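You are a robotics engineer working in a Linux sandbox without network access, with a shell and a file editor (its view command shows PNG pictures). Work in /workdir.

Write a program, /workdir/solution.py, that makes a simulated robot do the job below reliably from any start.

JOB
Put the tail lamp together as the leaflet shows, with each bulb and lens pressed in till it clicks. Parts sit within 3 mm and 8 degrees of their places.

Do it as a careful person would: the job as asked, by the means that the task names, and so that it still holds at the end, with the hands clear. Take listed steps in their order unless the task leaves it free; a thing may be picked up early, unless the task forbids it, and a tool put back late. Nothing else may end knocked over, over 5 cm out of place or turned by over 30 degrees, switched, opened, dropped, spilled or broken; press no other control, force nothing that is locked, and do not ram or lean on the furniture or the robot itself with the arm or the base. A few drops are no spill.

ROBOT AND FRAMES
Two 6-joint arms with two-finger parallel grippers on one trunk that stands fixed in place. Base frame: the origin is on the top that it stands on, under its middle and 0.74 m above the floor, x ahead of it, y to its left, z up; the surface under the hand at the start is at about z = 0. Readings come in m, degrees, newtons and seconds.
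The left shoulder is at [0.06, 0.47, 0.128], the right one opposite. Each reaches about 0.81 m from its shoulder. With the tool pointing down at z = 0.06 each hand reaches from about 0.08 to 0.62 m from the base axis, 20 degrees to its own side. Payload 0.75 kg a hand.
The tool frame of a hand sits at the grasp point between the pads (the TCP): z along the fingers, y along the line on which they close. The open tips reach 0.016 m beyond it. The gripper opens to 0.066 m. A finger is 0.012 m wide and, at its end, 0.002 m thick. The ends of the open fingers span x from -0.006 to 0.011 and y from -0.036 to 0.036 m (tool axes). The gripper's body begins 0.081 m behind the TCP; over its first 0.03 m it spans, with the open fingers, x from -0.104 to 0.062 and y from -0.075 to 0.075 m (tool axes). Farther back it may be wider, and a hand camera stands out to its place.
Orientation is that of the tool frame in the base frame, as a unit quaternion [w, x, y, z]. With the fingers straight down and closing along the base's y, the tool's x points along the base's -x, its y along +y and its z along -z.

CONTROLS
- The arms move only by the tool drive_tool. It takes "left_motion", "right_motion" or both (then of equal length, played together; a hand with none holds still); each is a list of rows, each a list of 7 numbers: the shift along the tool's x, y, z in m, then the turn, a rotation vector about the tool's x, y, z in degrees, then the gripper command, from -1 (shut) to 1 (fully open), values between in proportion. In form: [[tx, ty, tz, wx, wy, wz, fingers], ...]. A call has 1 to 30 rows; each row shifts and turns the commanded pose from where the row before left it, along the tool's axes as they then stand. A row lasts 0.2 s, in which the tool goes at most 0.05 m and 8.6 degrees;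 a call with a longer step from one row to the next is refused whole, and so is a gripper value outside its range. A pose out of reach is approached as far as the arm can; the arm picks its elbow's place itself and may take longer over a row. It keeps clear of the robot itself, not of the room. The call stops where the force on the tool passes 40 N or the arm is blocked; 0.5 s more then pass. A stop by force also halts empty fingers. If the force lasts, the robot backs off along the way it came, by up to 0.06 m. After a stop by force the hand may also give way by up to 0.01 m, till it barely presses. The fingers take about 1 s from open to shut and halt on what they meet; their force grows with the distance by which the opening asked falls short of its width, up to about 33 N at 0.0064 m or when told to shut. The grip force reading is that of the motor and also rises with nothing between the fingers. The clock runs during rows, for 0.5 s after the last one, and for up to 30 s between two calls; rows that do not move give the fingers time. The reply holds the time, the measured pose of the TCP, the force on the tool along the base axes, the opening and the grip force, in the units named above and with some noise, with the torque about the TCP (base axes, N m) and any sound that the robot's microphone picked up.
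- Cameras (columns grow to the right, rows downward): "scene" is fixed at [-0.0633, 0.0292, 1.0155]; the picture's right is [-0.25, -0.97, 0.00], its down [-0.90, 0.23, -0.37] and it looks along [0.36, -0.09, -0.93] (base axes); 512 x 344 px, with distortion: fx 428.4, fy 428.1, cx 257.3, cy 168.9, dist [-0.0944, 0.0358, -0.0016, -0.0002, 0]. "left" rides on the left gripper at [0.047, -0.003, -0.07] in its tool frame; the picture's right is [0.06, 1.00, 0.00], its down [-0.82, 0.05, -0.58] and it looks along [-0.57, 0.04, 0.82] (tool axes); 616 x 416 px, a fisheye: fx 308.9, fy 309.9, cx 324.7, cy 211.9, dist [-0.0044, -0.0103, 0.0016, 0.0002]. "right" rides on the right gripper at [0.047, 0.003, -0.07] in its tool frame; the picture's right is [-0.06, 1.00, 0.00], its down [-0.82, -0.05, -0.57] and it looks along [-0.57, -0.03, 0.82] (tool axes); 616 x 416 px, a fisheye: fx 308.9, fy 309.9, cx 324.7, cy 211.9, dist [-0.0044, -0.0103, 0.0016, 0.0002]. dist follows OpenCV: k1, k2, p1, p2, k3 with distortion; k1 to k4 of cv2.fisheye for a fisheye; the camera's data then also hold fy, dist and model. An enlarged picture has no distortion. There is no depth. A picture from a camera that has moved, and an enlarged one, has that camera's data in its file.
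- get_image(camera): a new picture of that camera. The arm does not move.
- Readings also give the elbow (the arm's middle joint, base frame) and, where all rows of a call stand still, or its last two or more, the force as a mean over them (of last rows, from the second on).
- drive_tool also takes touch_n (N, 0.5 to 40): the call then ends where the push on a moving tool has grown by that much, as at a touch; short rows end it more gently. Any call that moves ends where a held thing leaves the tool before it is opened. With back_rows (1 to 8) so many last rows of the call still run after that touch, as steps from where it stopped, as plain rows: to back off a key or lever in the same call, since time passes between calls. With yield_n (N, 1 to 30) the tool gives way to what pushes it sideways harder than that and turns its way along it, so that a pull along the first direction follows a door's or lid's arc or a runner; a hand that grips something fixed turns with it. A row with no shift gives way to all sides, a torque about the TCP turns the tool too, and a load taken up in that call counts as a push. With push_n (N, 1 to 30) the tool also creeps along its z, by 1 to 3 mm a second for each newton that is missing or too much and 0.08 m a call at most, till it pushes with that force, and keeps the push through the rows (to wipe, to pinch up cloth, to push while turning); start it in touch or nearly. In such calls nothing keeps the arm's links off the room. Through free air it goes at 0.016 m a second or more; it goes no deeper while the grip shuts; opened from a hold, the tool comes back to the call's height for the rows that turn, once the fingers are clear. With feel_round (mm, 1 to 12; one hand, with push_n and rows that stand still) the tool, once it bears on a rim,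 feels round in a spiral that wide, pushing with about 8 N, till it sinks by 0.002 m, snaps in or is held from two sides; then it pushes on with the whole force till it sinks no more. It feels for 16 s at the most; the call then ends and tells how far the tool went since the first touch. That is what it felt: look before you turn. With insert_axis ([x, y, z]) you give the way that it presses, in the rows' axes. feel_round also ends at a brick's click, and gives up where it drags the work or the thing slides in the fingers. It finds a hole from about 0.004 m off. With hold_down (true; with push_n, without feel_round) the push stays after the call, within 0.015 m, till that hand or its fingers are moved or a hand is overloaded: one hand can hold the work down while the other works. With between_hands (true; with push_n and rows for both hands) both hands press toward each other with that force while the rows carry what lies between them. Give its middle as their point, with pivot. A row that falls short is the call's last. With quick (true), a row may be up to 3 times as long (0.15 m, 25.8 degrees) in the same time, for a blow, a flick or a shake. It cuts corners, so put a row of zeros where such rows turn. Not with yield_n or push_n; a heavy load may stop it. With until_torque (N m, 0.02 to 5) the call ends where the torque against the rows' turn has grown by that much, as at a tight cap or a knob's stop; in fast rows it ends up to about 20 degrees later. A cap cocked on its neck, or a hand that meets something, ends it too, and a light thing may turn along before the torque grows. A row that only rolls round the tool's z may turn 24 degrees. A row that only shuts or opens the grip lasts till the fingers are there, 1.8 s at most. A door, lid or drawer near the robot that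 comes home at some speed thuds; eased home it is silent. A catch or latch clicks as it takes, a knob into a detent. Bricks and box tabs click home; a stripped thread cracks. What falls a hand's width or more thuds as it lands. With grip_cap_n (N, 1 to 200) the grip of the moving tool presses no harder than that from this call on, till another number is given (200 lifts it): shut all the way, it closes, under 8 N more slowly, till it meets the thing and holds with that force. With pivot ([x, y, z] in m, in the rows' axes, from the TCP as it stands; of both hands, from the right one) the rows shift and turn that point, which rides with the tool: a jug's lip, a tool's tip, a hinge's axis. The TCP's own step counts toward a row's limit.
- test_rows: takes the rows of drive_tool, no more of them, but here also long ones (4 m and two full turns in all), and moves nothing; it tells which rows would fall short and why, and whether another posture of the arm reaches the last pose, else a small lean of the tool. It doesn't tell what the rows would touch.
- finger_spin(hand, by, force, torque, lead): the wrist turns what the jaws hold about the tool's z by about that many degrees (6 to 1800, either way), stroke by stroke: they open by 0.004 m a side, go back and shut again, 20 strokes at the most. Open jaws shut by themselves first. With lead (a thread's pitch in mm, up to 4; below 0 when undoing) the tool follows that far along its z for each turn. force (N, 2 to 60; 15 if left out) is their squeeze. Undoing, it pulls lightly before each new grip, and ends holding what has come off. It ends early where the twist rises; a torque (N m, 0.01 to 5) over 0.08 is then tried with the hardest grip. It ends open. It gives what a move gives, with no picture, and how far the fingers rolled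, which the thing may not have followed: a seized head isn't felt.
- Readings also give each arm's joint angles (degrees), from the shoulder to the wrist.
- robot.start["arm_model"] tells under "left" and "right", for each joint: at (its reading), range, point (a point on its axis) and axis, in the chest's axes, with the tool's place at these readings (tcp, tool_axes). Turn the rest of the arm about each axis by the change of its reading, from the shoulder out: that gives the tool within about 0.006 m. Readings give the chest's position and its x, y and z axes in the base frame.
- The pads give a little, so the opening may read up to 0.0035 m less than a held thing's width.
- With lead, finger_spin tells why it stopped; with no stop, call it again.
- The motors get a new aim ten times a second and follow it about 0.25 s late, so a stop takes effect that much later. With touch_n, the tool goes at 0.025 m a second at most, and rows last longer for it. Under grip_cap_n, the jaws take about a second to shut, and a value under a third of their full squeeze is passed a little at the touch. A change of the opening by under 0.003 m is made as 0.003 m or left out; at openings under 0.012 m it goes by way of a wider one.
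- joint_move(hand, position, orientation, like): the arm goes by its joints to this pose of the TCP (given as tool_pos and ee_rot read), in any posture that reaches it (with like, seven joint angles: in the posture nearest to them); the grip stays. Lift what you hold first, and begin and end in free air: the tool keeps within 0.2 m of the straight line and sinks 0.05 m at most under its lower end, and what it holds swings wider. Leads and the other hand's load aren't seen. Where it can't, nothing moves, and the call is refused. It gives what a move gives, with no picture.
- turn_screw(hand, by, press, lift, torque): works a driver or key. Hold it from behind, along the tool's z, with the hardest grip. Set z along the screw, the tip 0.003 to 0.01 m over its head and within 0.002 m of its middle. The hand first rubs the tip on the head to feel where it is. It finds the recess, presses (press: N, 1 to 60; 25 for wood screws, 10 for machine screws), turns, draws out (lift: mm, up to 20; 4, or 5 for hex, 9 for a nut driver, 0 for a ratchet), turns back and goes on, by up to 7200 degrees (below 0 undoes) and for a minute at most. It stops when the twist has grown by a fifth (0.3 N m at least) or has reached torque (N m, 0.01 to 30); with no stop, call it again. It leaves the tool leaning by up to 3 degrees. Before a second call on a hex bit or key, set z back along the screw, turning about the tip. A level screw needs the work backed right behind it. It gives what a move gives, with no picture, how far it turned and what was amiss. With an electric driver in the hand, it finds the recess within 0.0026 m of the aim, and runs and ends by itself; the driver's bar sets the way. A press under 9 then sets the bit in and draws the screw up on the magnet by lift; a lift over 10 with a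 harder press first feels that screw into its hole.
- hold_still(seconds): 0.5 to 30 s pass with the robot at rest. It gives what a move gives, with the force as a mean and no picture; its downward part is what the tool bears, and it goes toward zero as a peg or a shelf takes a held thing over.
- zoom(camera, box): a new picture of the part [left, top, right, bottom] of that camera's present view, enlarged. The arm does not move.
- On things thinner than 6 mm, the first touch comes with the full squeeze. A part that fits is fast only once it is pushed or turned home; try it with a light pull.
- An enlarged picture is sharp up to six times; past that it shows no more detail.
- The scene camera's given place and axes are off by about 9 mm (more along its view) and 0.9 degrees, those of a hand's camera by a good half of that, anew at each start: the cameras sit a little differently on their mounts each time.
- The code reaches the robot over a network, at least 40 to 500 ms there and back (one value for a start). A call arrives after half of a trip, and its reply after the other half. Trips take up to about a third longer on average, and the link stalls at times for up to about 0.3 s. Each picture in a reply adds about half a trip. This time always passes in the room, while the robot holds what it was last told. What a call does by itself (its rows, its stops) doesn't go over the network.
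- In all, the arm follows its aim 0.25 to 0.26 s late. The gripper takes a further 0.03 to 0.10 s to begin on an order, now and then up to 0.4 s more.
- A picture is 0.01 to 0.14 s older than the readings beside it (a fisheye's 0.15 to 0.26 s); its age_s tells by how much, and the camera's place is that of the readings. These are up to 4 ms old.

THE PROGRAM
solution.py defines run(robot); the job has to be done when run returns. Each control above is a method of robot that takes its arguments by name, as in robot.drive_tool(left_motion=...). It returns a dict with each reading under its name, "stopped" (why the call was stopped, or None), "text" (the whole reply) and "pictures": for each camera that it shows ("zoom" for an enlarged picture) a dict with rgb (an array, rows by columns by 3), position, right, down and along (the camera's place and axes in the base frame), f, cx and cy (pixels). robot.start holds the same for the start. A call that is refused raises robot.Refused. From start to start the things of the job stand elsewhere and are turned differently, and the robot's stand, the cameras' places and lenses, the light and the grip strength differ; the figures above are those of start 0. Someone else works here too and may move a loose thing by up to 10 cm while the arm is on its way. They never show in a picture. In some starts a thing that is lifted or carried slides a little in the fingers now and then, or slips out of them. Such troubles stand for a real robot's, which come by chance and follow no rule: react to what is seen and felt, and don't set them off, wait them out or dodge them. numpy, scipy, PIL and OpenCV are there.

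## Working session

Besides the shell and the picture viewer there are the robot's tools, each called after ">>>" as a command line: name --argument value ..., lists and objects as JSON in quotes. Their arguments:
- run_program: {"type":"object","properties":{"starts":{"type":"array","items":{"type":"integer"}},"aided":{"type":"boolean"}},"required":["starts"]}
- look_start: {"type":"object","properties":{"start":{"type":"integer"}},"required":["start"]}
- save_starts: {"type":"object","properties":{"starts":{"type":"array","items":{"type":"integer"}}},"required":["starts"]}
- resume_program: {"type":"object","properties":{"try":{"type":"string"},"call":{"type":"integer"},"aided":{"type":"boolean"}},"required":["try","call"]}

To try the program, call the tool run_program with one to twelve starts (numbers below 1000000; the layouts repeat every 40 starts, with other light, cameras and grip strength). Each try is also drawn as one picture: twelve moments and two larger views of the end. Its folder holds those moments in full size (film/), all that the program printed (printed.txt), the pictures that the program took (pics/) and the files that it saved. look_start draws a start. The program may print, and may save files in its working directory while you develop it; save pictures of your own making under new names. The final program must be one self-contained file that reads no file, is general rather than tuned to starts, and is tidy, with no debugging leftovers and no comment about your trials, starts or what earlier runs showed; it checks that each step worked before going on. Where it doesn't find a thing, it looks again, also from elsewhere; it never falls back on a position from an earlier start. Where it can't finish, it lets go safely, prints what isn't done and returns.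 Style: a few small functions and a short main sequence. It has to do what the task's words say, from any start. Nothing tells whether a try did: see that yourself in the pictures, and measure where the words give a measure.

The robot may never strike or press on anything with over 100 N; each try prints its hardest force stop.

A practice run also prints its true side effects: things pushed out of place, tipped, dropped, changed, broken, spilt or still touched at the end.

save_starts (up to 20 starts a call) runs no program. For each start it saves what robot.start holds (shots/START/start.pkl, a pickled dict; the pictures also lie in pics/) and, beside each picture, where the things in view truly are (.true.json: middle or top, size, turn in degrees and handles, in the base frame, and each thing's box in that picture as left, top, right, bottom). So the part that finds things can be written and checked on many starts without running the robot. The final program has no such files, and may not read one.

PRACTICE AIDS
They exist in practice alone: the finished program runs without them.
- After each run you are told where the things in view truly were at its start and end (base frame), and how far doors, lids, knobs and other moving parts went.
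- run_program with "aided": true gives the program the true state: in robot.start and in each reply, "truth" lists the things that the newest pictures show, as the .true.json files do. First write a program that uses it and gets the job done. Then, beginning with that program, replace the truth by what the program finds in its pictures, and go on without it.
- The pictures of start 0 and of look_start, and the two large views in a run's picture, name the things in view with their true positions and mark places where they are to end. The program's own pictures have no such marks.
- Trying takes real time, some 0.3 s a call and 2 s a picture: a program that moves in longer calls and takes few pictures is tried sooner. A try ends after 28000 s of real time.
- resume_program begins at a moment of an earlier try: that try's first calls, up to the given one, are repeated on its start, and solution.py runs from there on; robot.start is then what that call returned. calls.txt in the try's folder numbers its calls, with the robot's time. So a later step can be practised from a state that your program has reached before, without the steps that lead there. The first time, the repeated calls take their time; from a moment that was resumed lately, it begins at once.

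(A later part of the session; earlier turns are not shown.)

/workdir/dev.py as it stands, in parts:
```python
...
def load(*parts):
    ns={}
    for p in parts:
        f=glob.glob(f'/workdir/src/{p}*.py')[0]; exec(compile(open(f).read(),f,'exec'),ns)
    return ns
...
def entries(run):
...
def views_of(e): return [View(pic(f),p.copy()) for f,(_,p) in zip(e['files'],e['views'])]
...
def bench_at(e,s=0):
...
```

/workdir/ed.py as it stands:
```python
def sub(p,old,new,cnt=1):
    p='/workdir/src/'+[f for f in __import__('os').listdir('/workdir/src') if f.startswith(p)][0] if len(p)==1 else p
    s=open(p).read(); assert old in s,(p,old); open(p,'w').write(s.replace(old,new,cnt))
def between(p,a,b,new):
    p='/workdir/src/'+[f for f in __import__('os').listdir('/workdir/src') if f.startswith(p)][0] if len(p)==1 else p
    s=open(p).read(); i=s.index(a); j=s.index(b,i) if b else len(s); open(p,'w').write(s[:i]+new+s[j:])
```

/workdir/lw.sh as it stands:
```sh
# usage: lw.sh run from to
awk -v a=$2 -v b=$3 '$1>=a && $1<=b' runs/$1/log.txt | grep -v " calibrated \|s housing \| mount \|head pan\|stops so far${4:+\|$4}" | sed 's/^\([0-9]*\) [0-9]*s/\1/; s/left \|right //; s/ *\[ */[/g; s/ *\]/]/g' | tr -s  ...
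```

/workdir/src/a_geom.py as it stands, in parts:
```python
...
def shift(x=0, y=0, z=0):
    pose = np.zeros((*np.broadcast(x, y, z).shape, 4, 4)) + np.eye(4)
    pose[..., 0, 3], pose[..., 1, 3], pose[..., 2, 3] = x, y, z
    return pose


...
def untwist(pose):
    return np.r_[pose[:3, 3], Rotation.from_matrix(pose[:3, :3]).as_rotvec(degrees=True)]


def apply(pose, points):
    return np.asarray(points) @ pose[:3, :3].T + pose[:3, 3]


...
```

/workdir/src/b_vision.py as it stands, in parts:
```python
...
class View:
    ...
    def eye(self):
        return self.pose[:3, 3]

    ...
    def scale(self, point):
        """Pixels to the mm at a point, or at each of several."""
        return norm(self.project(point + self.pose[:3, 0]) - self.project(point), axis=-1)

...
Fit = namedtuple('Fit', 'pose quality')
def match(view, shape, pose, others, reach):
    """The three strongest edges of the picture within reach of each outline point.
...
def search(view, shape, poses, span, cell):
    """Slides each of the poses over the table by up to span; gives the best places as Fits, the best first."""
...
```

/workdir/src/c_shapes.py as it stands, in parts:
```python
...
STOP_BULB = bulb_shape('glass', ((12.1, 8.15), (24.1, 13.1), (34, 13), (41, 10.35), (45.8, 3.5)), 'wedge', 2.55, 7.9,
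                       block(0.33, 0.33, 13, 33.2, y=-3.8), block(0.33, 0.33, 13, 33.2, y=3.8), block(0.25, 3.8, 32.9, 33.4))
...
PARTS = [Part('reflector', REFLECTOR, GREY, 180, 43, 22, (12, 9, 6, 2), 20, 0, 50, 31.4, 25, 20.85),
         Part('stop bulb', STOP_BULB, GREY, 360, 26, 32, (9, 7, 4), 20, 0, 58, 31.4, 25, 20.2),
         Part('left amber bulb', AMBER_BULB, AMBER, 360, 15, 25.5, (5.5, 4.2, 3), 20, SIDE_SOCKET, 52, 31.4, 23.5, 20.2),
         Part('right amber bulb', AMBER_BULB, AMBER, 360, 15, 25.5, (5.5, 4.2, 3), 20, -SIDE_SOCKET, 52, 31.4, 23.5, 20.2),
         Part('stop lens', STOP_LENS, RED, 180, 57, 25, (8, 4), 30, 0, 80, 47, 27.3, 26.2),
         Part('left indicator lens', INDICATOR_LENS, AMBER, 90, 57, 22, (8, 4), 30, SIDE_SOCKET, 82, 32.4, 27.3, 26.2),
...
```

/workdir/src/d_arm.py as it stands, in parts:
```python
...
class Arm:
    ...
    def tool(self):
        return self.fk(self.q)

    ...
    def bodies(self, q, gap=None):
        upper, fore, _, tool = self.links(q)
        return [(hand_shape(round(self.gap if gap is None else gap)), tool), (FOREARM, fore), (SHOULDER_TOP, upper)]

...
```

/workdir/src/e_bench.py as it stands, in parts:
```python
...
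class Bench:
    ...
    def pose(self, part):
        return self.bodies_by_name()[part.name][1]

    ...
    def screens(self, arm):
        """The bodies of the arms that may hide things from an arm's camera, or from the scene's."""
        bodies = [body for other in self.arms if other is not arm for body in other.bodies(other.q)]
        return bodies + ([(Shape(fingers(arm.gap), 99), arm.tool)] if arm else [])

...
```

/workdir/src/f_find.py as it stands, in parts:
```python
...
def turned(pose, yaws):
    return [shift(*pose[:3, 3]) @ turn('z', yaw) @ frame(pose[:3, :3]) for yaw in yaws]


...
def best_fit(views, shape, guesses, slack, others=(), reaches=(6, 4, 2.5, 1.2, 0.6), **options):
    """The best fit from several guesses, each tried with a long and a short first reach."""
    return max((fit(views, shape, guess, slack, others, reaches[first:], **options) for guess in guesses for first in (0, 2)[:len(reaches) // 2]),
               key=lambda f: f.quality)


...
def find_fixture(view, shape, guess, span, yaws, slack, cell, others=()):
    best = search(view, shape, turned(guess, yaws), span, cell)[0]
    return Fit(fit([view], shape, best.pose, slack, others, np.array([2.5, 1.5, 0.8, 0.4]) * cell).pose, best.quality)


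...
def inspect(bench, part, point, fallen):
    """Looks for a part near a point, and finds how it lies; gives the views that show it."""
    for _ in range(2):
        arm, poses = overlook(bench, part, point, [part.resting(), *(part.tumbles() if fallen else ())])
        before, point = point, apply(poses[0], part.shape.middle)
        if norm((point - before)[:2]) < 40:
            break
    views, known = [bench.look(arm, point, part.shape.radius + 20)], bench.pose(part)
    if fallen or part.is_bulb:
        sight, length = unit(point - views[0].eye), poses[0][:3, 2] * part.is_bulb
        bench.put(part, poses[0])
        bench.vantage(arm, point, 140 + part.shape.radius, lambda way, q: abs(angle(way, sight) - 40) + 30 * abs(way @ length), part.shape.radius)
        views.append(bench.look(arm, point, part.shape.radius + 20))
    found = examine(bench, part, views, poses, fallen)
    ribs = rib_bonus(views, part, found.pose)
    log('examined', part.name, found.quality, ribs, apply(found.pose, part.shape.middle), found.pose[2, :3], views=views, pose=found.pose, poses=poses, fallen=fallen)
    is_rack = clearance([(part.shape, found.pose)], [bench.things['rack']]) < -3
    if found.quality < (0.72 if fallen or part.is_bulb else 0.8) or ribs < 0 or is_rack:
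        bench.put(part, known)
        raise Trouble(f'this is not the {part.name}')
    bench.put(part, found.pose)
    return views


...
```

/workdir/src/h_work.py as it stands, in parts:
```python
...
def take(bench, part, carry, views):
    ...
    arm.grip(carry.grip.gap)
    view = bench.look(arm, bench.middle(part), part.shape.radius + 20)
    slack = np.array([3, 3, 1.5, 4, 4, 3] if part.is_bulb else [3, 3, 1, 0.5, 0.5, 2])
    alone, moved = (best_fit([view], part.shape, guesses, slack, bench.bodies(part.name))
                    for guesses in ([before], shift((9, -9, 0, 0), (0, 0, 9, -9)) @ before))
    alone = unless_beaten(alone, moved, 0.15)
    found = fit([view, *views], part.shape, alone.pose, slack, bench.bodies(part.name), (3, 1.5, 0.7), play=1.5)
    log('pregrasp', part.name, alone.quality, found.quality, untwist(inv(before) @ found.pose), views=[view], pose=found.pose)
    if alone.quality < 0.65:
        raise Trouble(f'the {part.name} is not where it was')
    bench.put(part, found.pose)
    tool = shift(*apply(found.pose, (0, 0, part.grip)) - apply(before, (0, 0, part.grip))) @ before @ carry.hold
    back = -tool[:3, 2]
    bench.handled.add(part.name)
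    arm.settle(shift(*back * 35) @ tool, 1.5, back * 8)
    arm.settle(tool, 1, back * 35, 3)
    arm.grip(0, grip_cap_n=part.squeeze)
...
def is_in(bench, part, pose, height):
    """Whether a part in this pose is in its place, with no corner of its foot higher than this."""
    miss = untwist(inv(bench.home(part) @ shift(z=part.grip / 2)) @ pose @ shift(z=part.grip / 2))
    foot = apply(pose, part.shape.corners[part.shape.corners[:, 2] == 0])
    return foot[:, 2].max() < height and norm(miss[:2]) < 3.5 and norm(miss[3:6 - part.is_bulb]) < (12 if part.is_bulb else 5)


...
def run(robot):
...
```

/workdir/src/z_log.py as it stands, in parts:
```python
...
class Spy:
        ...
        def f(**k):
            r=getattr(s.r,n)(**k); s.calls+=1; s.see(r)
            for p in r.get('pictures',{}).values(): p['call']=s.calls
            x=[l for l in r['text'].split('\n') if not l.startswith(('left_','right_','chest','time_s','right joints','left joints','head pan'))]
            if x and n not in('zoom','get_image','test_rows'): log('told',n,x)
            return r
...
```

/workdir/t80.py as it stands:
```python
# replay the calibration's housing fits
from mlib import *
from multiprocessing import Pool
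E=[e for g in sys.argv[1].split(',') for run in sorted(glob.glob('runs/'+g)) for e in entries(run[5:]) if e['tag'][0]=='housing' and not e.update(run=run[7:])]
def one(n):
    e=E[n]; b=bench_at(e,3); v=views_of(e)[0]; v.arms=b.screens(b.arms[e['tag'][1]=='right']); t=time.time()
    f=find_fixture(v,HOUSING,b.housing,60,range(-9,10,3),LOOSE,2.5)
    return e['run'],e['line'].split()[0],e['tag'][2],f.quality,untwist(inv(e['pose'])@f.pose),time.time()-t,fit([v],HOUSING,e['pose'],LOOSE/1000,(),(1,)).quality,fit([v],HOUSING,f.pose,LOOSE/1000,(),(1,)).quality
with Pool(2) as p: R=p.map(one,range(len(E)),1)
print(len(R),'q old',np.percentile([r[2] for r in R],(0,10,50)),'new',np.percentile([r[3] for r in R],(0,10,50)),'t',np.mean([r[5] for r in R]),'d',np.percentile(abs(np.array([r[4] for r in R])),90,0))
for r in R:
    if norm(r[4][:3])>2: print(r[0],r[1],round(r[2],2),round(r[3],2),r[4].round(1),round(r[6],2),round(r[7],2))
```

```bash
cd /workdir; python3 - <<'E'
from ed import *
between('f','def find_fixture','def calibrate_mount','''def find_fixture(view, shape, guess, span, yaws, slack, cell):
    """Searches for a thing round a guess, then fits it; the quality is that of the search."""
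    best = search(view, shape, turned(guess, yaws), span, cell)[0]
    guesses = shift(*(view.pose[:3, :3] @ (np.vstack([np.zeros(3), np.eye(3), -np.eye(3)]) * slack[:3] / 3).T)) @ best.pose
    return Fit(best_fit([view], shape, guesses, slack, (), np.array([2.5, 1.5, 1.5, 0.8, 0.4]) * cell).pose, best.quality)


''')
E
time python3 t80.py '035_*'
```

```text
120 q old [0.53 0.68 0.74] new [0.58 0.72 0.82] t 6.258073139190674 d [0.45 0.9  1.19 0.44 0.86 0.16]
5_start0 29 0.76 0.84 [-0.  -1.6  1.6 -0.4  0.2  0.1] 0.73 0.78
5_start1 14 0.74 0.84 [-0.7  1.4  1.6  0.   0.7 -0.2] 0.74 0.76
5_start1 29 0.76 0.84 [ 0.3 -1.7  1.5 -0.4 -0.5  0.1] 0.75 0.84
5_start2 29 0.8 0.83 [-0.  -1.6  1.2 -0.5 -0.   0.2] 0.73 0.76
5_start3 29 0.76 0.85 [ 0.6 -1.7  1.4 -0.7 -0.9 -0. ] 0.74 0.74
5_start34 29 0.69 0.81 [ 0.2 -7.9  1.7  1.  -0.1 -0.1] 0.78 0.69
5_start4 14 0.73 0.88 [-0.1  2.1  1.5  0.8 -0.  -0.2] 0.76 0.8
5_start9 29 0.81 0.85 [ 0.3 -1.8  1.5 -0.5 -0.7  0.1] 0.73 0.8
real	6m20.712s
user	12m19.462s
sys	0m11.301s
```

```bash
cd /workdir; python3 - <<'E'
from ed import *
between('f','def find_fixture','def calibrate_mount','''def find_fixture(view, shape, guess, span, yaws, slack, cell):
    """Searches for a thing round a guess, then fits it; the quality is that of the search."""
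    best = search(view, shape, turned(guess, yaws), span, cell)[0]
    guesses = best.pose @ shift(*np.c_[np.zeros(3), np.eye(3), -np.eye(3)] * slack[:3, None] / 2)
    return Fit(best_fit([view], shape, guesses, slack, (), np.array([1.6, 0.8, 0.4]) * cell).pose, best.quality)


''')
E
time python3 t80.py '035_*'
```

```text
120 q old [0.53 0.68 0.74] new [0.58 0.72 0.82] t 1.929044892390569 d [0.33 0.98 1.08 0.41 0.93 0.17]
5_start0 29 0.76 0.84 [ 0.  -1.5  1.5 -0.4  0.2  0.1] 0.73 0.79
5_start1 29 0.76 0.84 [ 0.3 -1.7  1.5 -0.4 -0.5  0.1] 0.75 0.85
5_start34 31 0.66 0.8 [ 3.2 -0.1 -0.2 -0.  -1.  -0. ] 0.82 0.7
5_start38 22 0.81 0.89 [ 0.3 -5.5 -0.4 -0.8 -0.6 -0.1] 0.74 0.67
5_start4 14 0.73 0.88 [ 0.1  1.8  1.4  0.6 -0.1 -0.1] 0.76 0.81
5_start9 29 0.81 0.85 [ 0.3 -1.7  1.5 -0.5 -0.7  0.1] 0.73 0.79
real	2m1.570s
user	3m55.509s
sys	0m3.434s
```

```bash
cd /workdir; python3 - <<'E'
from ed import *
sub('f','np.array([1.6, 0.8, 0.4]) * cell','np.array([2.4, 1.5, 1.2, 0.4]) * cell')
E
time python3 t80.py '035_start0,035_start2,035_start34,035_start38,035_start6'
```

```text
50 q old [0.66 0.68 0.75] new [0.7  0.72 0.81] t 4.940577306747437 d [0.41 0.7  1.1  0.45 0.84 0.16]
5_start0 29 0.76 0.84 [-0.  -1.6  1.6 -0.4  0.3  0.1] 0.73 0.79
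5_start6 22 0.82 0.94 [ 0.2 -0.4 -2.1 -0.7 -0.3  0.1] 0.71 0.75
real	2m6.542s
user	4m4.382s
sys	0m4.080s
```

```bash
cd /workdir; cat replay.py rp.py; rm -rf /tmp/tu; time N=9 python3 replay.py d '035_*' "stop bulb"; python3 rp.py d
```

```text
# python3 replay.py name 'run-glob' part-substring  -> replays measure() on recorded insertions
from mlib import *
from multiprocessing import Pool
def episodes(run):
    L=entries(run); ep=None; T=[]
    for e in L:
        t=e['tag'][0]
        if t=='plan': plan=e
        if t=='gripped': ep=dict(run=run,grip=e,plan=plan,ms=[],low=0); yield ep
        if t=='trued': T.append(e)
        if t=='lowered': ep['low']+=1
        if t=='measured':
            e['part']=[p for p in PARTS if p.name==e['tag'][1]][0]; e['low']=ep['low']; ep['ms'].append(e)
def setup(ep):
    b=bench_at(ep['grip'],3); arm=b.arms[ep['plan']['tag'][2]=='right']; part=ep['ms'][0]['part']
    x=[e for e in entries(ep['run']) if e['tag'][0]=='calibrated'][-1]['tag'][1]
    for a,own in zip(b.arms,x[:24].reshape(2,12)): a.usual_zero=own[:6]
    pose=inv(arm.tool)@ep['grip']['things'][part.name]
    src=Carry(0,arm,inv(pose),Grip(None,None,part.width,part.width+12),None,True)
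    arm.load=Load(part,pose,src) if len(Load._fields)==3 else Load(part,pose,src,pose)
    for a in b.arms: a.zero=a.usual_zero
    return b,arm,part
def prepare(b,arm,e):
    for a,(q,gap),z in zip(b.arms,e['arms'],e['zeros']): a.read=q-z; a.gap=gap
    lookers=[arm,b.other(arm)][:len(e['files'])]
    def look(a,point,radius):
        v=View(pic(e['files'][lookers.index(a)]),a.tool@a.mount,b.screens(a)); v.key=e['files'][lookers.index(a)][14:].replace('/','_'); seen.append(v); return v
    seen=[]; b.look=look
    return lookers,seen
_true_up=NS['true_up']
def cached_true_up(b,arm,view):
    f=f"/tmp/tu/{view.key}.pkl"
    if os.path.exists(f):
        ok,arm.zero,q=pickle.load(open(f,'rb')); view.pose,view.arms=arm.tool@arm.mount,b.screens(arm); NS['log']('trued',q); return ok
    L=[]; old=NS['log']; NS['log']=lambda *a,**k:(L.append(a),old(*a,**k)); ok=_true_up(b,arm,view); NS['log']=old
    pickle.dump((ok,arm.zero,L[-1][1]),open(f,'wb')); return ok
NS['true_up']=cached_true_up; os.makedirs('/tmp/tu',exist_ok=True)
def replay(ep):
    if isinstance(ep,int): ep=eps[ep]
    b,arm,part=setup(ep); out=[]; logs=[]; exec(os.environ.get('PATCH',''),NS)
    NS['log']=lambda *a,**k:logs.append(a)
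    for e in ep['ms'][:int(os.environ.get('N',9))]:
        lookers,seen=prepare(b,arm,e); logs.clear(); t=time.time()
        blind=error(e,b.pose(part))
        try: pose=measure(b,arm,lookers)
        except Trouble: pose=b.pose(part)
        out.append(dict(run=ep['run'],call=int(e['line'].split()[0]),part=part.name,low=e['low'],old=error(e,e['pose']),new=error(e,pose),blind=blind,logs=[tuple(x) for x in logs],pose=pose,time=time.time()-t,views=[v.pose for v in seen]))
    return out
def report(R):
    R=[m for ep in R for m in ep if m['old'] is not None and m['new'] is not None]
    for name in ('reflector','stop bulb','amber bulb','stop lens','indicator'):
        for low in (0,1):
            M=[m for m in R if name in m['part'] and (m['low']>0)==low]
            for k in ('old','new') if M else ():
                x=abs(np.array([m[k] for m in M])); f=lambda v:' '.join('%4.1f'%p for p in np.percentile(v,(50,90,100)))
                print(f"{name:10} low{low} {k} n{len(M):3} lat {f(norm(x[:,:2],axis=1))} | z {f(x[:,2])} | yaw {f(x[:,3])} | tilt {f(x[:,4])}", '| t %.1f'%np.mean([m['time'] for m in M]) if k=='new' else '')
if __name__=='__main__':
    eps=[ep for g in sys.argv[2].split(',') for run in sorted(glob.glob('runs/'+g)) for ep in list(episodes(run[5:])) if ep['ms'] and any(s in ep['ms'][0]['tag'][1] for s in sys.argv[3].split(','))]
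    if os.environ.get("ONLY"): eps=[ep for ep in eps if any(ep["run"].endswith(x) for x in os.environ["ONLY"].split(","))]
    with Pool(2) as p: R=p.map(replay,range(len(eps)),1)
    pickle.dump(R,open(f'/tmp/replay_{sys.argv[1]}.pkl','wb')); report(R)
# print replay outliers: python3 rp.py name [lat] [yaw] [tilt]
import pickle,sys,numpy as np
np.set_printoptions(precision=1,suppress=True,linewidth=200)
lat,yaw,tilt=[float(x) for x in sys.argv[2:5]] or (1.8,4,3)
for ep in pickle.load(open(f'/tmp/replay_{sys.argv[1]}.pkl','rb')):
    for m in ep:
        if m['new'] is not None and (abs(m['new'][4])>tilt or abs(m['new'][3])>yaw or np.hypot(*m['new'][:2])>lat): print(m['run'][2:].replace('_start',':'),m['call'],m['part'][:12],m['low'],'new',m['new'],*[tuple(round(float(y),2) for y in x[1:3]) if x[0]=='knocked' else round(float(x[1]),2) for x in m['logs'] if x[0] in('knocked','trued')])
stop bulb  low0 old n 66 lat  0.8  3.1  3.6 | z  0.7  3.4  5.1 | yaw  1.1 10.8 44.3 | tilt  0.6  2.5  5.8 
stop bulb  low0 new n 66 lat  0.5  1.2  2.2 | z  0.5  0.8  1.3 | yaw  0.3  1.0 71.0 | tilt  0.5  0.8  1.9 | t 6.9
stop bulb  low1 old n 27 lat  0.7  8.3 10.1 | z  0.5  3.9  8.1 | yaw  0.8  2.3  6.1 | tilt  0.6  2.7  4.0 
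stop bulb  low1 new n 27 lat  0.4  0.6  0.9 | z  0.2  0.7  0.8 | yaw  0.3  0.8  1.5 | tilt  0.5  1.2  1.3 | t 4.5
5:3 318 stop bulb 0 new [ 1.3  1.3 -0.8  0.2  0.2] 0.91 0.91 (0.87, 0.87)
5:34 272 stop bulb 0 new [ -0.4  -0.3  -0.4 -71.   -1.3] 0.83 0.93 (0.62, 0.64)
5:34 278 stop bulb 0 new [  0.2   0.6   0.2 -34.   -0.7] 0.84 0.92 (0.55, 0.56)
5:4 203 stop bulb 0 new [-1.6 -1.4 -0.7  0.4  0.1] 0.98 0.96 (0.87, 0.87)
real	5m8.824s
user	9m50.317s
sys	0m3.036s
```

```bash
cd /workdir; W=190 sh lw.sh 035_start34 235 330 | grep -v "told\|trued\|knocked" | cut -c1-200 | head -50
```

```text
235 examined stop bulb 0.64 0[270.9 -22.4 17.3][0.6 0.8 -0.2] TRUE[273. -30. 46.] 74.0 1[0.023, 0.069]
245 spot stop bulb 1[(0.46, 21), (0.39, 53)]
247 spot stop bulb 5[(0.68, 20), (0.66, 31), (0.56, 29), (0.56, 27), (0.55, 48)]
250 examined stop bulb 0.55 0[278.1 -44.9 24.9][1. 0. 0.3] TRUE[273. -30. 46.] 74.0 1[0.023, 0.069]
252 spot stop bulb 1[(0.42, 15), (0.35, 77)]
254 spot stop bulb 5[(0.66, 33), (0.6, 16), (0.58, 26), (0.58, 16), (0.56, 35)]
257 examined stop bulb 0.87 0[278.3 -31.6 45.2][0. 0. 1.] TRUE[273. -30. 46.] 74.0 1[0.023, 0.069]
257 plan stop bulb True 1.87 26 4 5[270.5 -20.6 25.]
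262 pregrasp stop bulb 0.88 0.78[2. -0. 0.9 -0.4 -2.3 0.9]
266 gripped stop bulb 24.3 19.4[-0.5 1.4 -0.1 -0.2 -0.3 0.]
272 measured stop bulb 0.76[-1.6 0.1 1.4 1. 2.7 36.8][-0.2 -1. 74.6 0.7 -0.1 -142.3] TRUE[265. -21. 98.] 172.0 3[0.074, 0.121]
278 measured stop bulb 0.83[1. 0.3 0.3 -0. -1.9 37.8][2.5 3.6 57.3 -2. 0.7 -142.] TRUE[268. -17. 80.] 134.0 2[0.057, 0.103]
283 measured stop bulb 0.87[-0.6 -0.4 -0.2 -1. 1.1 4.9][0.6 0.7 57.8 1.4 1.6 -175.3] TRUE[265. -20. 80.] 96.0 1[0.057, 0.104]
289 measured stop bulb 0.82[-0.6 -0.6 0.2 -1. 1.1 1.][0.5 0.4 36.8 1.7 1.3 -178.9] TRUE[265. -20. 60.] 91.0 4[0.036, 0.084]
290 lowered[4.9, -10.7, 1.4][1.2 -1.3 -2.2]
292 measured stop bulb 0.87[0.3 -1.4 0.1 -2.5 -0.6 -1.7][0.3 0.4 22.8 0.5 -3.8 178.6] TRUE[265. -21. 46.] 90.0 4[0.021, 0.07]
297 in place stop bulb 0.9[-0.9 0.6 1.4 1.4 2. -0.1] TRUE[265. -20. 44.] 90.0 0[0.021, 0.067]
300 press 4[4.4, -8.7, 8.1][1.4 1.3 -0.1] 0
301 press 8[4.2, -8.6, 11.7][1.1 1.1 -0.] 0
302 press 12[0.9, -1.3, 12.6][0.3 0.7 0.3] 0
303 press 16[0.2, 1.4, 14.4][0.1 0.4 0.4] 0
304 press 20[3.5, -8.0, 19.0][-0.6 0.5 1.] 1
309 spot amber bulb 1[(0.87, 10), (0.33, 100)]
312 examined amber bulb 0.94 0[278.9 115.4 18.][0. 1. 0.] TRUE[271. 116. 18.] 135.0 90[0.01, 0.025]
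312 plan amber bulb left False 44.9 15 25 25[273.9 159.8 8.]
315 pregrasp amber bulb 0.91 0.89[-0. -0.2 -0. -0.4 0. -0.4]
320 gripped amber bulb 14.1 18.4[-0.2 0.2 0.1 -0.3 -0. 0.2]
```

```bash
cd /workdir; cat t66.py; time python3 t66.py '035_*' "stop bulb,refl" | tail -50
```

```text
from mlib import *
from multiprocessing import Pool
E=[e for g in sys.argv[1].split(',') for run in sorted(glob.glob(f'runs/{g}')) for e in entries(run[5:]) if e['tag'][0]=='examined' and not e.update(run=run[9:]) and (not e['fallen'] or os.environ.get('FALLEN')) and any(s in e['tag'][1] for s in sys.argv[2].split(','))]
def one(n):
    e=E[n]; part=[p for p in PARTS if p.name==e['tag'][1]][0]; b=bench_at(e,3); V=views_of(e); t=time.time()
    f=examine(b,part,V,e['poses'],e['fallen']); T=[t for t in e['true'] if part.name.replace('left ','').replace('right ','') in t['name']]
    c=apply(f.pose,part.shape.middle); d=min([np.array(t['centre'])*1000-c for t in T]+[np.full(3,99.)],key=norm)
    c0=apply(e['pose'],part.shape.middle); d0=min([np.array(t['centre'])*1000-c0 for t in T]+[np.full(3,99.)],key=norm)
    return dict(run=e['run'],call=e['line'].split()[0],part=part.name,old=e['tag'][2],q=f.quality,d=d,d0=d0,pose=f.pose,pose0=e['pose'],t=time.time()-t,ribs=rib_bonus(V,part,f.pose))
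with Pool(2) as p: R=p.map(one,range(len(E)),1)
pickle.dump(R,open('/tmp/t66.pkl','wb'))
for name in ('reflector','stop bulb','amber','stop lens','indicator'):
    M=[r for r in R if name in r['part'] and norm(r['d'])<14]; F=[r for r in R if name in r['part'] and norm(r['d'])>=14]
    if M: print(name,len(M),'q old',np.percentile([r['old'] for r in M],(0,10,50)),'new',np.percentile([r['q'] for r in M],(0,10,50)),'dz old',np.percentile([abs(r['d0'][2]) for r in M],(50,90,100)),'new',np.percentile([abs(r['d'][2]) for r in M],(50,90,100)),'t %.1f'%np.mean([r['t'] for r in M]),'false',[(r['run'],r['call'],round(r['old'],2),round(r['q'],2)) for r in F])
reflector 27 q old [0.96 0.96 0.98] new [0.96 0.96 0.97] dz old [0.72 1.33 2.  ] new [0.73 1.31 1.95] t 0.5 false []
stop bulb 32 q old [0.83 0.85 0.87] new [0.75 0.78 0.81] dz old [0.48 0.95 1.29] new [0.5  0.88 1.24] t 4.2 false []
real	1m16.312s
user	2m24.931s
sys	0m1.147s
```

```bash
cd /workdir; ls runs | cut -d_ -f1 | uniq -c | tail -12; time FALLEN=1 python3 t66.py '035_*,034_*,033_*' "stop bulb" | tail -50; python3 -c "
import pickle,numpy as np
R=pickle.load(open('/tmp/t66.pkl','rb'))
for r in sorted(R,key=lambda r:r['q'])[:30]: print(r['run'],r['call'],round(r['old'],2),round(r['q'],2),r['d'].round(),r['d0'].round())
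"
```

```text
     12 024
      1 025
      1 026
      1 027
     12 028
      1 029
      1 030
      1 031
      1 032
     12 033
     12 034
     12 035
stop bulb 122 q old [0.55 0.83 0.87] new [0.74 0.77 0.8 ] dz old [0.55 1.13 1.89] new [0.51 1.12 1.69] t 4.3 false [('start34', '235', 0.64, 0.68), ('start34', '250', 0.55, 0.58)]
start34 250 0.55 0.58 [-4. 15. 24.] [-5. 15. 21.]
start34 235 0.64 0.68 [ 2. -4. 29.] [ 2. -8. 29.]
start26 209 0.84 0.74 [ 9.  3. -1.] [9. 2. 0.]
start31 270 0.65 0.74 [-3. -1.  1.] [-4.  0. -0.]
start7 289 0.89 0.74 [-2.  1. -0.] [-2.  1.  0.]
start26 181 0.85 0.74 [ 8.  4. -1.] [ 8.  3. -1.]
start26 293 0.87 0.75 [ 8.  4. -1.] [ 8.  4. -1.]
start35 230 0.86 0.75 [-5. -4. -1.] [-5. -4. -1.]
start27 119 0.79 0.75 [-7.  3.  1.] [-7.  3.  1.]
start23 166 0.86 0.76 [-1. -3.  0.] [-1. -3.  0.]
start26 265 0.88 0.76 [ 8.  4. -1.] [ 8.  4. -1.]
start31 246 0.55 0.76 [-6.  0. -0.] [-6.  0. -1.]
start26 237 0.88 0.76 [ 8.  4. -1.] [ 8.  4. -0.]
start26 307 0.88 0.77 [ 8.  3. -1.] [ 8.  3. -1.]
start26 223 0.88 0.77 [ 8.  4. -1.] [ 8.  4. -1.]
start17 90 0.86 0.77 [-1.  0.  0.] [-1.  0.  1.]
start5 148 0.87 0.77 [-6.  4. -1.] [-6.  4. -1.]
start9 67 0.83 0.77 [-5.  2.  0.] [-5.  2.  1.]
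start17 187 0.85 0.77 [ 1. -2. -2.] [ 1. -2. -1.]
start26 251 0.89 0.77 [ 8.  4. -1.] [ 8.  4. -1.]
start26 195 0.89 0.77 [ 8.  4. -0.] [ 8.  4. -0.]
start26 322 0.89 0.78 [ 8.  4. -1.] [ 8.  4. -1.]
start24 121 0.87 0.78 [-3.  2. -0.] [-3.  2.  0.]
start26 279 0.9 0.78 [ 8.  4. -1.] [ 8.  4. -1.]
start35 140 0.87 0.78 [-4. -5. -0.] [-4. -5. -1.]
start28 123 0.87 0.78 [-4.  2.  0.] [-3.  2.  0.]
start4 181 0.87 0.78 [ 1. -1. -1.] [ 1. -1. -1.]
start25 148 0.88 0.78 [-5.  2. -1.] [-5.  2. -1.]
start31 259 0.58 0.78 [-5.  0.  1.] [-5.  0.  1.]
start32 69 0.85 0.78 [ 3. -4. -1.] [ 3. -4. -0.]
real	4m38.044s
user	9m2.087s
sys	0m2.700s
```

```bash
cd /workdir; cat > t82.py <<'E'
from mlib import *
R=pickle.load(open('/tmp/t66.pkl','rb'))
E=[e for g in ('035_*','034_*','033_*') for run in sorted(glob.glob(f'runs/{g}')) for e in entries(run[5:]) if e['tag'][0]=='examined' and 'stop bulb' in e['tag'][1]]
idx=np.argsort([r['q'] for r in R])[[2,3,4,7]]
ims=[]
for n in idx:
    e=E[n]; b=bench_at(e,3)
    for v in views_of(e)[:2]:
        m=match(v,STOP_BULB,R[n]['pose'],b.bodies('stop bulb'),0.6)
        img=np.ascontiguousarray((255*(v.rgb[...,::-1]/255)**.75).astype(np.uint8))
        good=(m.weight/(1+(m.offset/0.225)**4)).max(1)
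        for p,g in zip(m.pixels,good): cv2.circle(img,tuple((p*8).round().astype(int)),8,(0,int(255*g),int(255*(1-g))),-1,cv2.LINE_AA,3)
        c=m.pixels.mean(0).astype(int); h=int(30*v.scale(R[n]['pose'][:3,3])); img=cv2.copyMakeBorder(img,h,h,h,h,0)[c[1]:c[1]+2*h,c[0]:c[0]+2*h]
        ims.append(cv2.resize(img,(440,440)))
cv2.imwrite('v/a.png',np.vstack([np.hstack(ims[:4]),np.hstack(ims[4:8])]))
E
python3 t82.py
```

```text
(no output)
```

View /workdir/v/a.png

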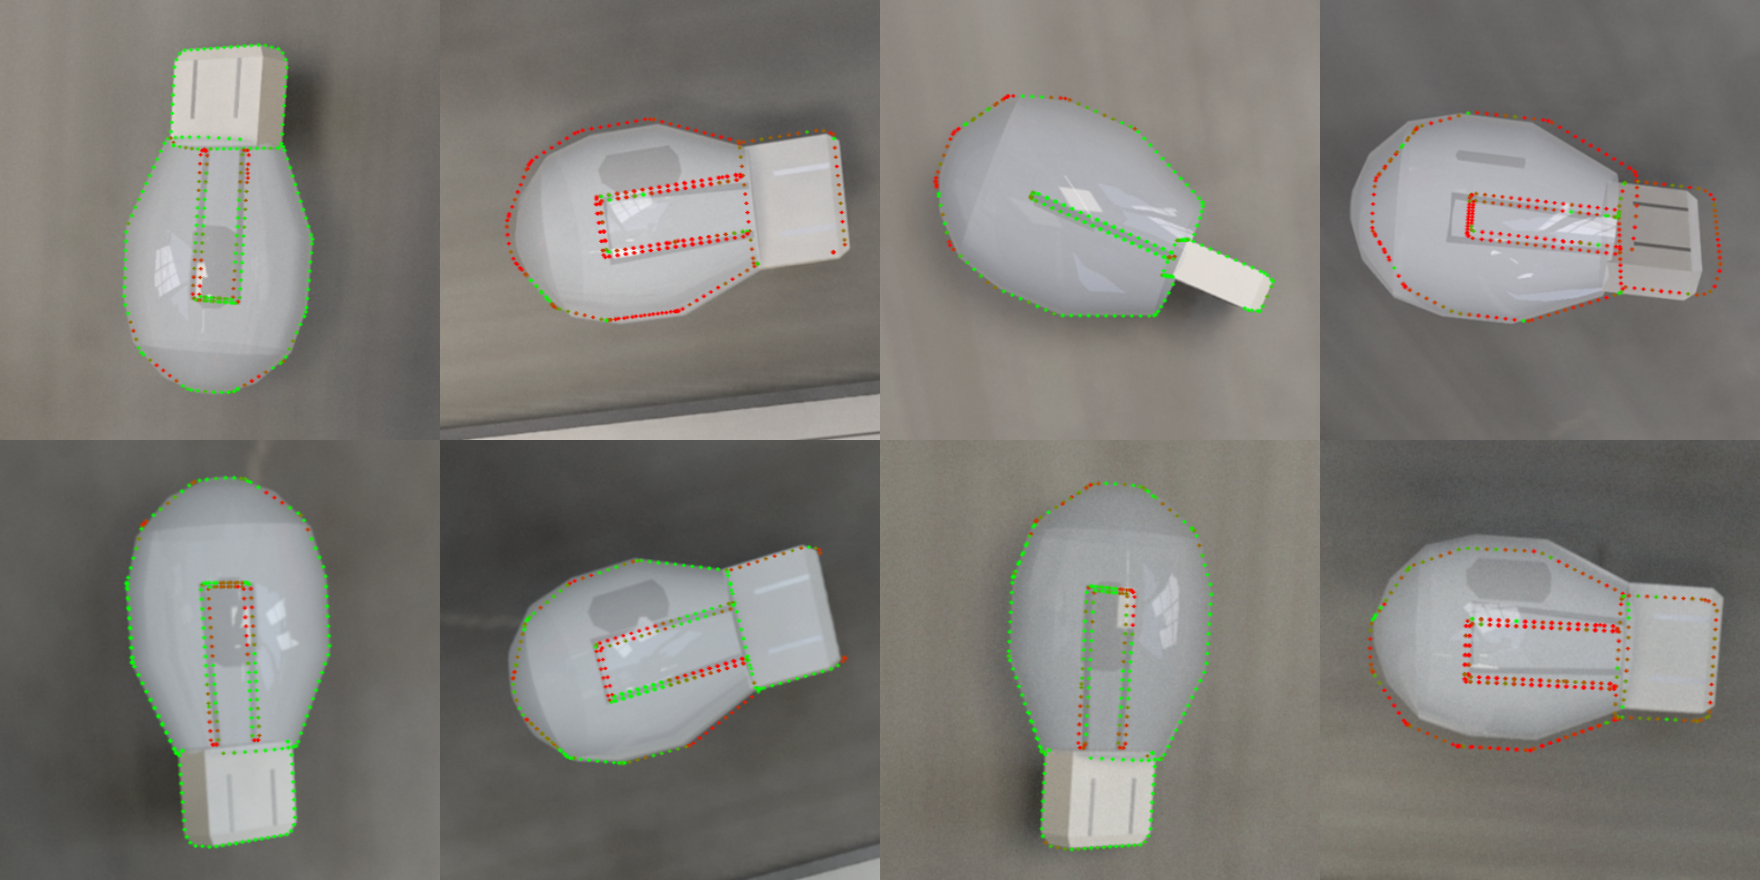

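```bash
cd /workdir; cat > t83.py <<'E'
# quality of pregrasp / in-place fits with the present shapes
from mlib import *
from multiprocessing import Pool
E=[e for g in sys.argv[1].split(',') for run in sorted(glob.glob(f'runs/{g}')) for e in entries(run[5:]) if e['tag'][0] in('pregrasp','in place') and not e.update(run=run[7:]) and any(s in e['tag'][1] for s in sys.argv[2].split(','))]
def one(n):
    e=E[n]; part=[p for p in PARTS if p.name==e['tag'][1]][0]; b=bench_at(e,3); v=views_of(e)[0]
    arm=min(b.arms,key=lambda a:norm((a.tool@a.mount)[:3,3]-v.eye)); v.arms=b.screens(arm)
    if e['tag'][0]=='pregrasp': f=best_fit([v],part.shape,[e['pose']],np.array([3,3,1.5,4,4,3]),b.bodies(part.name))
    else: f=best_fit([v],part.shape,[b.pose(part)],np.array([1,1,2,2,2,2]),b.bodies(part.name))
    return e['tag'][0],part.name,e['run'],e['line'].split()[0],e['tag'][2],f.quality,is_in(b,part,f.pose,part.seat+4.5),untwist(inv(e['pose'])@f.pose)
with Pool(2) as p: R=p.map(one,range(len(E)),1)
for t in('pregrasp','in place'):
  for name in ('reflector','stop bulb','amber','stop lens','indicator'):
    M=[r for r in R if r[0]==t and name in r[1]]
    if M: print(t,name,len(M),'old',np.percentile([r[4] for r in M],(0,10,50)),'new',np.percentile([r[5] for r in M],(0,10,50)),[(r[2],r[3],round(r[4],2),round(r[5],2),r[6]) for r in M if r[5]<(0.72 if t=='pregrasp' else .66) or t=='in place' and not r[6]])
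E
time python3 t83.py '035_*,034_*' "stop bulb,refl,amber,lens"
```

```text
pregrasp reflector 29 old [0.26 0.83 0.97] new [0.25 0.82 0.97] [('5_start2', '89', 0.33, 0.31, np.False_), ('5_start9', '114', 0.26, 0.25, np.False_), ('4_start10', '89', 0.3, 0.29, np.False_)]
pregrasp stop bulb 48 old [0.3  0.33 0.86] new [0.26 0.32 0.82] [('5_start34', '262', 0.88, 0.68, np.False_), ('5_start35', '131', 0.35, 0.29, np.False_), ('4_start26', '186', 0.35, 0.34, np.False_), ('4_start26', '200', 0.33, 0.3, np.False_), ('4_start26', '214', 0.34, 0.32, np.False_), ('4_start26', '228', 0.34, 0.34, np.False_), ('4_start26', '242', 0.3, 0.26, np.False_), ('4_start26', '256', 0.32, 0.34, np.False_), ('4_start26', '270', 0.36, 0.34, np.False_), ('4_start26', '284', 0.33, 0.32, np.False_), ('4_start26', '298', 0.33, 0.32, np.False_), ('4_start26', '313', 0.34, 0.33, np.False_), ('4_start26', '327', 0.32, 0.34, np.False_), ('4_start37', '132', 0.74, 0.64, np.False_)]
pregrasp amber 93 old [0.07 0.87 0.95] new [0.05 0.88 0.95] [('5_start3', '352', 0.07, 0.05, np.False_)]
pregrasp stop lens 24 old [0.91 0.92 0.94] new [0.92 0.93 0.94] []
pregrasp indicator 49 old [0.16 0.91 0.95] new [0.18 0.92 0.96] [('5_start26', '416', 0.16, 0.18, np.False_)]
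in place reflector 24 old [0.83 0.88 0.92] new [0.83 0.87 0.92] []
in place stop bulb 24 old [0.58 0.87 0.9 ] new [0.52 0.79 0.82] [('5_start34', '224', 0.58, 0.52, np.True_)]
in place amber 44 old [0.88 0.91 0.93] new [0.88 0.9  0.93] []
in place stop lens 23 old [0.63 0.86 0.89] new [0.59 0.87 0.89] [('4_start38', '350', 0.63, 0.59, np.True_)]
in place indicator 44 old [0.85 0.9  0.91] new [0.75 0.9  0.91] []
real	0m39.019s
user	1m14.381s
sys	0m1.165s
```

```bash
cd /workdir; cat > t84.py <<'E'
from mlib import *
out=[]
for run in sorted(glob.glob('runs/02[4-9]_*')+glob.glob('runs/03*')):
    try: L=entries(run[5:])
    except Exception as x: continue
    for e in L:
        if e['tag'][0]=='examined' and e.get('true'):
            part=[p for p in PARTS if p.name==e['tag'][1]][0]; T=[t for t in e['true'] if part.name.replace('left ','').replace('right ','') in t['name']]
            c0=apply(e['pose'],part.shape.middle); d0=min([np.array(t['centre'])*1000-c0 for t in T]+[np.full(3,99.)],key=norm)
            if norm(d0)>16 and e['tag'][2]>0.62: out.append((round(e['tag'][2],2),run[5:],e['line'].split()[0],part.name,e['fallen'],round(norm(d0)),round(float(e['tag'][3]),2)))
for o in sorted(out)[::-1][:40]: print(o)
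E
python3 t84.py
```

```text
(0.81, '028_start8', '116', 'reflector', True, 144, 0.0)
(0.79, '028_start22', '598', 'right indicator lens', False, 29, 0.1)
(0.79, '028_start22', '587', 'right indicator lens', False, 29, 0.1)
(0.77, '028_start22', '556', 'right indicator lens', False, 29, 0.1)
(0.76, '028_start8', '97', 'reflector', True, 144, 0.0)
(0.76, '028_start8', '74', 'reflector', True, 146, 0.0)
(0.74, '028_start8', '152', 'reflector', True, 146, 0.0)
(0.71, '028_start8', '192', 'reflector', True, 146, 0.0)
(0.71, '028_start22', '609', 'right indicator lens', False, 28, 0.1)
(0.69, '028_start8', '169', 'reflector', True, 145, 0.0)
(0.69, '028_start8', '129', 'reflector', True, 147, 0.0)
(0.68, '028_start8', '208', 'reflector', True, 171, 0.0)
(0.67, '028_start19', '182', 'reflector', False, 29, 0.0)
(0.67, '028_start17', '60', 'right amber bulb', True, 171, 0.0)
(0.65, '028_start5', '71', 'right amber bulb', False, 93, 0.0)
(0.64, '035_start34', '235', 'stop bulb', True, 30, 0.0)
(0.64, '033_start8', '100', 'reflector', False, 171, 0.0)
(0.63, '033_start8', '84', 'reflector', False, 171, 0.0)
(0.63, '028_start8', '213', 'reflector', False, 171, 0.0)
```

```bash
cd /workdir; python3 - <<'E'
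from ed import *
sub('f','(0.72 if fallen or part.is_bulb else 0.8)','(0.7 if fallen or part.is_bulb else 0.8)')
sub('h','if alone.quality < 0.65:','if alone.quality < 0.58:')
E
time N=3 python3 replay.py e '035_*' "amber,lens,refl"; python3 rp.py e
```

```text
reflector  low0 old n 36 lat  0.4  0.8  1.1 | z  0.3  0.8  1.1 | yaw  0.1  0.3  0.4 | tilt  0.4  0.8  1.0 
reflector  low0 new n 36 lat  0.4  0.7  1.1 | z  0.4  0.7  1.0 | yaw  0.1  0.3  0.5 | tilt  0.4  0.8  0.9 | t 8.3
amber bulb low0 old n 73 lat  0.5  1.1  1.5 | z  0.4  0.9  1.7 | yaw  0.9  2.4  4.0 | tilt  0.6  0.9  3.2 
amber bulb low0 new n 73 lat  0.6  0.9  2.3 | z  0.3  0.7  0.8 | yaw  0.9  2.4  4.1 | tilt  0.6  0.9  4.3 | t 5.6
stop lens  low0 old n 36 lat  0.5  1.4  2.8 | z  0.4  0.9  1.5 | yaw  0.1  0.4  0.7 | tilt  0.3  0.8  3.8 
stop lens  low0 new n 36 lat  0.6  1.4  2.7 | z  0.4  0.8  1.1 | yaw  0.1  0.4  0.7 | tilt  0.3  0.8  0.9 | t 4.6
indicator  low0 old n 72 lat  0.9  1.6  2.5 | z  0.4  1.2  7.5 | yaw  0.1  0.4  0.7 | tilt  0.5  0.9  1.1 
indicator  low0 new n 72 lat  1.0  1.6  2.5 | z  0.4  1.0  1.9 | yaw  0.1  0.4  0.8 | tilt  0.5  0.9  1.2 | t 3.8
5:0 344 right amber  0 new [0.7 0.4 0.1 4.1 0.9] 0.87 0.9 (0.84, 0.86)
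5:1 182 left amber b 0 new [-0.6 -1.2 -0.2  1.   4. ] 0.88 0.92 (0.76, 0.85)
5:1 185 left amber b 0 new [-1.5 -1.7  0.5  0.7  4.3] 0.89 0.9 (0.88, 0.89)
5:1 188 left amber b 0 new [-0.8 -0.8  0.6 -0.9  3.6] 0.89 0.89 (0.84, 0.83)
5:1 414 right indica 0 new [-0.8 -1.7  0.2 -0.1 -0.8] 0.85 (0.82, 0.82)
5:35 538 right indica 0 new [-1.2  1.5  0.4 -0.1  0.3] 0.88 (0.81, 0.89)
5:6 306 stop lens 0 new [-0.3  2.7  0.2 -0.   0.1] 0.88 (0.75, 0.8)
5:9 510 right indica 0 new [-1.4 -2.1 -0.1 -0.1  0. ] 0.89 (0.83, 0.84)
real	9m37.779s
user	18m55.711s
sys	0m2.935s
```

```bash
cd /workdir; W=200 sh lw.sh 035_start1 168 200 | grep -v "told" | cut -c1-200; cat t78.py
```

```text
171 pregrasp amber bulb 0.89 0.92[0.4 -0.3 -0.5 0.2 -0.1 -0.3]
176 gripped amber bulb 13.7 19.2[1.1 -1.3 -2.5 0.4 -0.1 -0.]
182 trued 0.85[0.8 1.9 -0.7 0.3 -0. 0.3]
182 trued 0.79[0.7 -1. 1.1 -0.4 -0.3 -0.5]
182 knocked 0.77 0.84
182 measured amber bulb 0.77[0.2 -0.7 -0.1 -0. -0. 15.][1.1 84.5 70.8 -0.6 -0.1 14.4] TRUE[316. 115. 90.] 104.0 1[0.07, 0.109]
185 trued 0.8[0.9 -0.8 0.4 -0.2 -0. 0.1]
185 trued 0.83[0.9 0.2 -0.1 -0.1 0. 0.4]
185 knocked 0.89 0.89
185 measured amber bulb 0.89[0.2 0.3 0.7 0. -0. -0.][-1. 89.8 50.9 0.4 0.1 0.1] TRUE[315. 120. 69.] 90.0 0[0.05, 0.088]
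188 trued 0.78[-1.4 0.6 -0.4 0.1 0.1 -0.3]
188 trued 0.83[-0.1 0.3 -0. 0.1 -0. 0.]
188 knocked 0.86 0.85
188 measured amber bulb 0.86[-0.6 0.1 -0.4 0. 0. 0.][-0.3 88.3 51.7 0. 0.2 0.1] TRUE[315. 118. 70.] 90.0 1[0.051, 0.089]
193 trued 0.84[0.5 0. 0.5 -0.1 0.1 0.1]
193 trued 0.84[0. -0.2 -0. -0.1 -0. 0.]
193 knocked 0.84 0.84
193 measured amber bulb 0.84[0.1 0.1 0.3 0. 0. 0.][-0.3 88.6 34.9 0.4 -0. -0.2] TRUE[315. 118. 54.] 90.0 1[0.035, 0.073]
194 lowered[-1.3, -0.3, 1.0][-0.4 0.4 -1.7]
196 trued 0.85[-0.1 -0.2 -0.1 -0. -0.1 0.1]
196 trued 0.79[-0.3 -0. -0. 0. 0.1 -0.1]
196 knocked 0.82 0.86
196 measured amber bulb 0.82[0.4 0. -0.2 0. -0. -0.][0.2 88.7 21.7 0.6 -0.5 -0.8] TRUE[315. 118. 40.] 89.0 1[0.021, 0.059]
# overlays of replayed measures: name run:call ...
from mlib import *
R=pickle.load(open(f'/tmp/replay_{sys.argv[1]}.pkl','rb')); ims=[]
for a in sys.argv[2:]:
    run,call=a.split(':'); m=[m for ep in R for m in ep if m['run']==run and m['call']==int(call)][0]
    e=[e for e in entries(run) if e['tag'][0]=='measured' and e['line'].split()[0]==call][0]; b=bench_at(e,3); part=[p for p in PARTS if p.name==m['part']][0]
    for v,T in list(zip(views_of(e),m['views']))[int(os.environ.get('FROM',0)):]:
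        v.pose=T; arm=min(b.arms,key=lambda a:norm((a.tool@a.mount-T)[:3,3])); O=b.screens(arm); k=900/v.size[0]
        im=draw(v,HOUSING,b.housing,[*O,(part.shape,m['pose']),*b.bodies('housing',part.name)],scale=k); im=draw(v,part.shape,m['pose'],O,img=im,scale=k,col=(255,255,0)); cv2.putText(im,a[9:],(5,20),0,.6,(255,255,255),2); ims.append(cv2.resize(im,(900,900)))
while len(ims)%2: ims.append(0*ims[0])
cv2.imwrite('v/a.png',np.vstack([np.hstack(ims[i:i+2]) for i in range(0,len(ims),2)]))
```

```bash
cd /workdir; python3 t78.py e 035_start1:182; python3 -c "
import cv2
a=cv2.imread('v/a.png'); cv2.imwrite('v/a.png',np.hstack([a[200:700,200:700],a[200:700,1100:1600]]) if 0 else a)"
```

```text
(no output)
```

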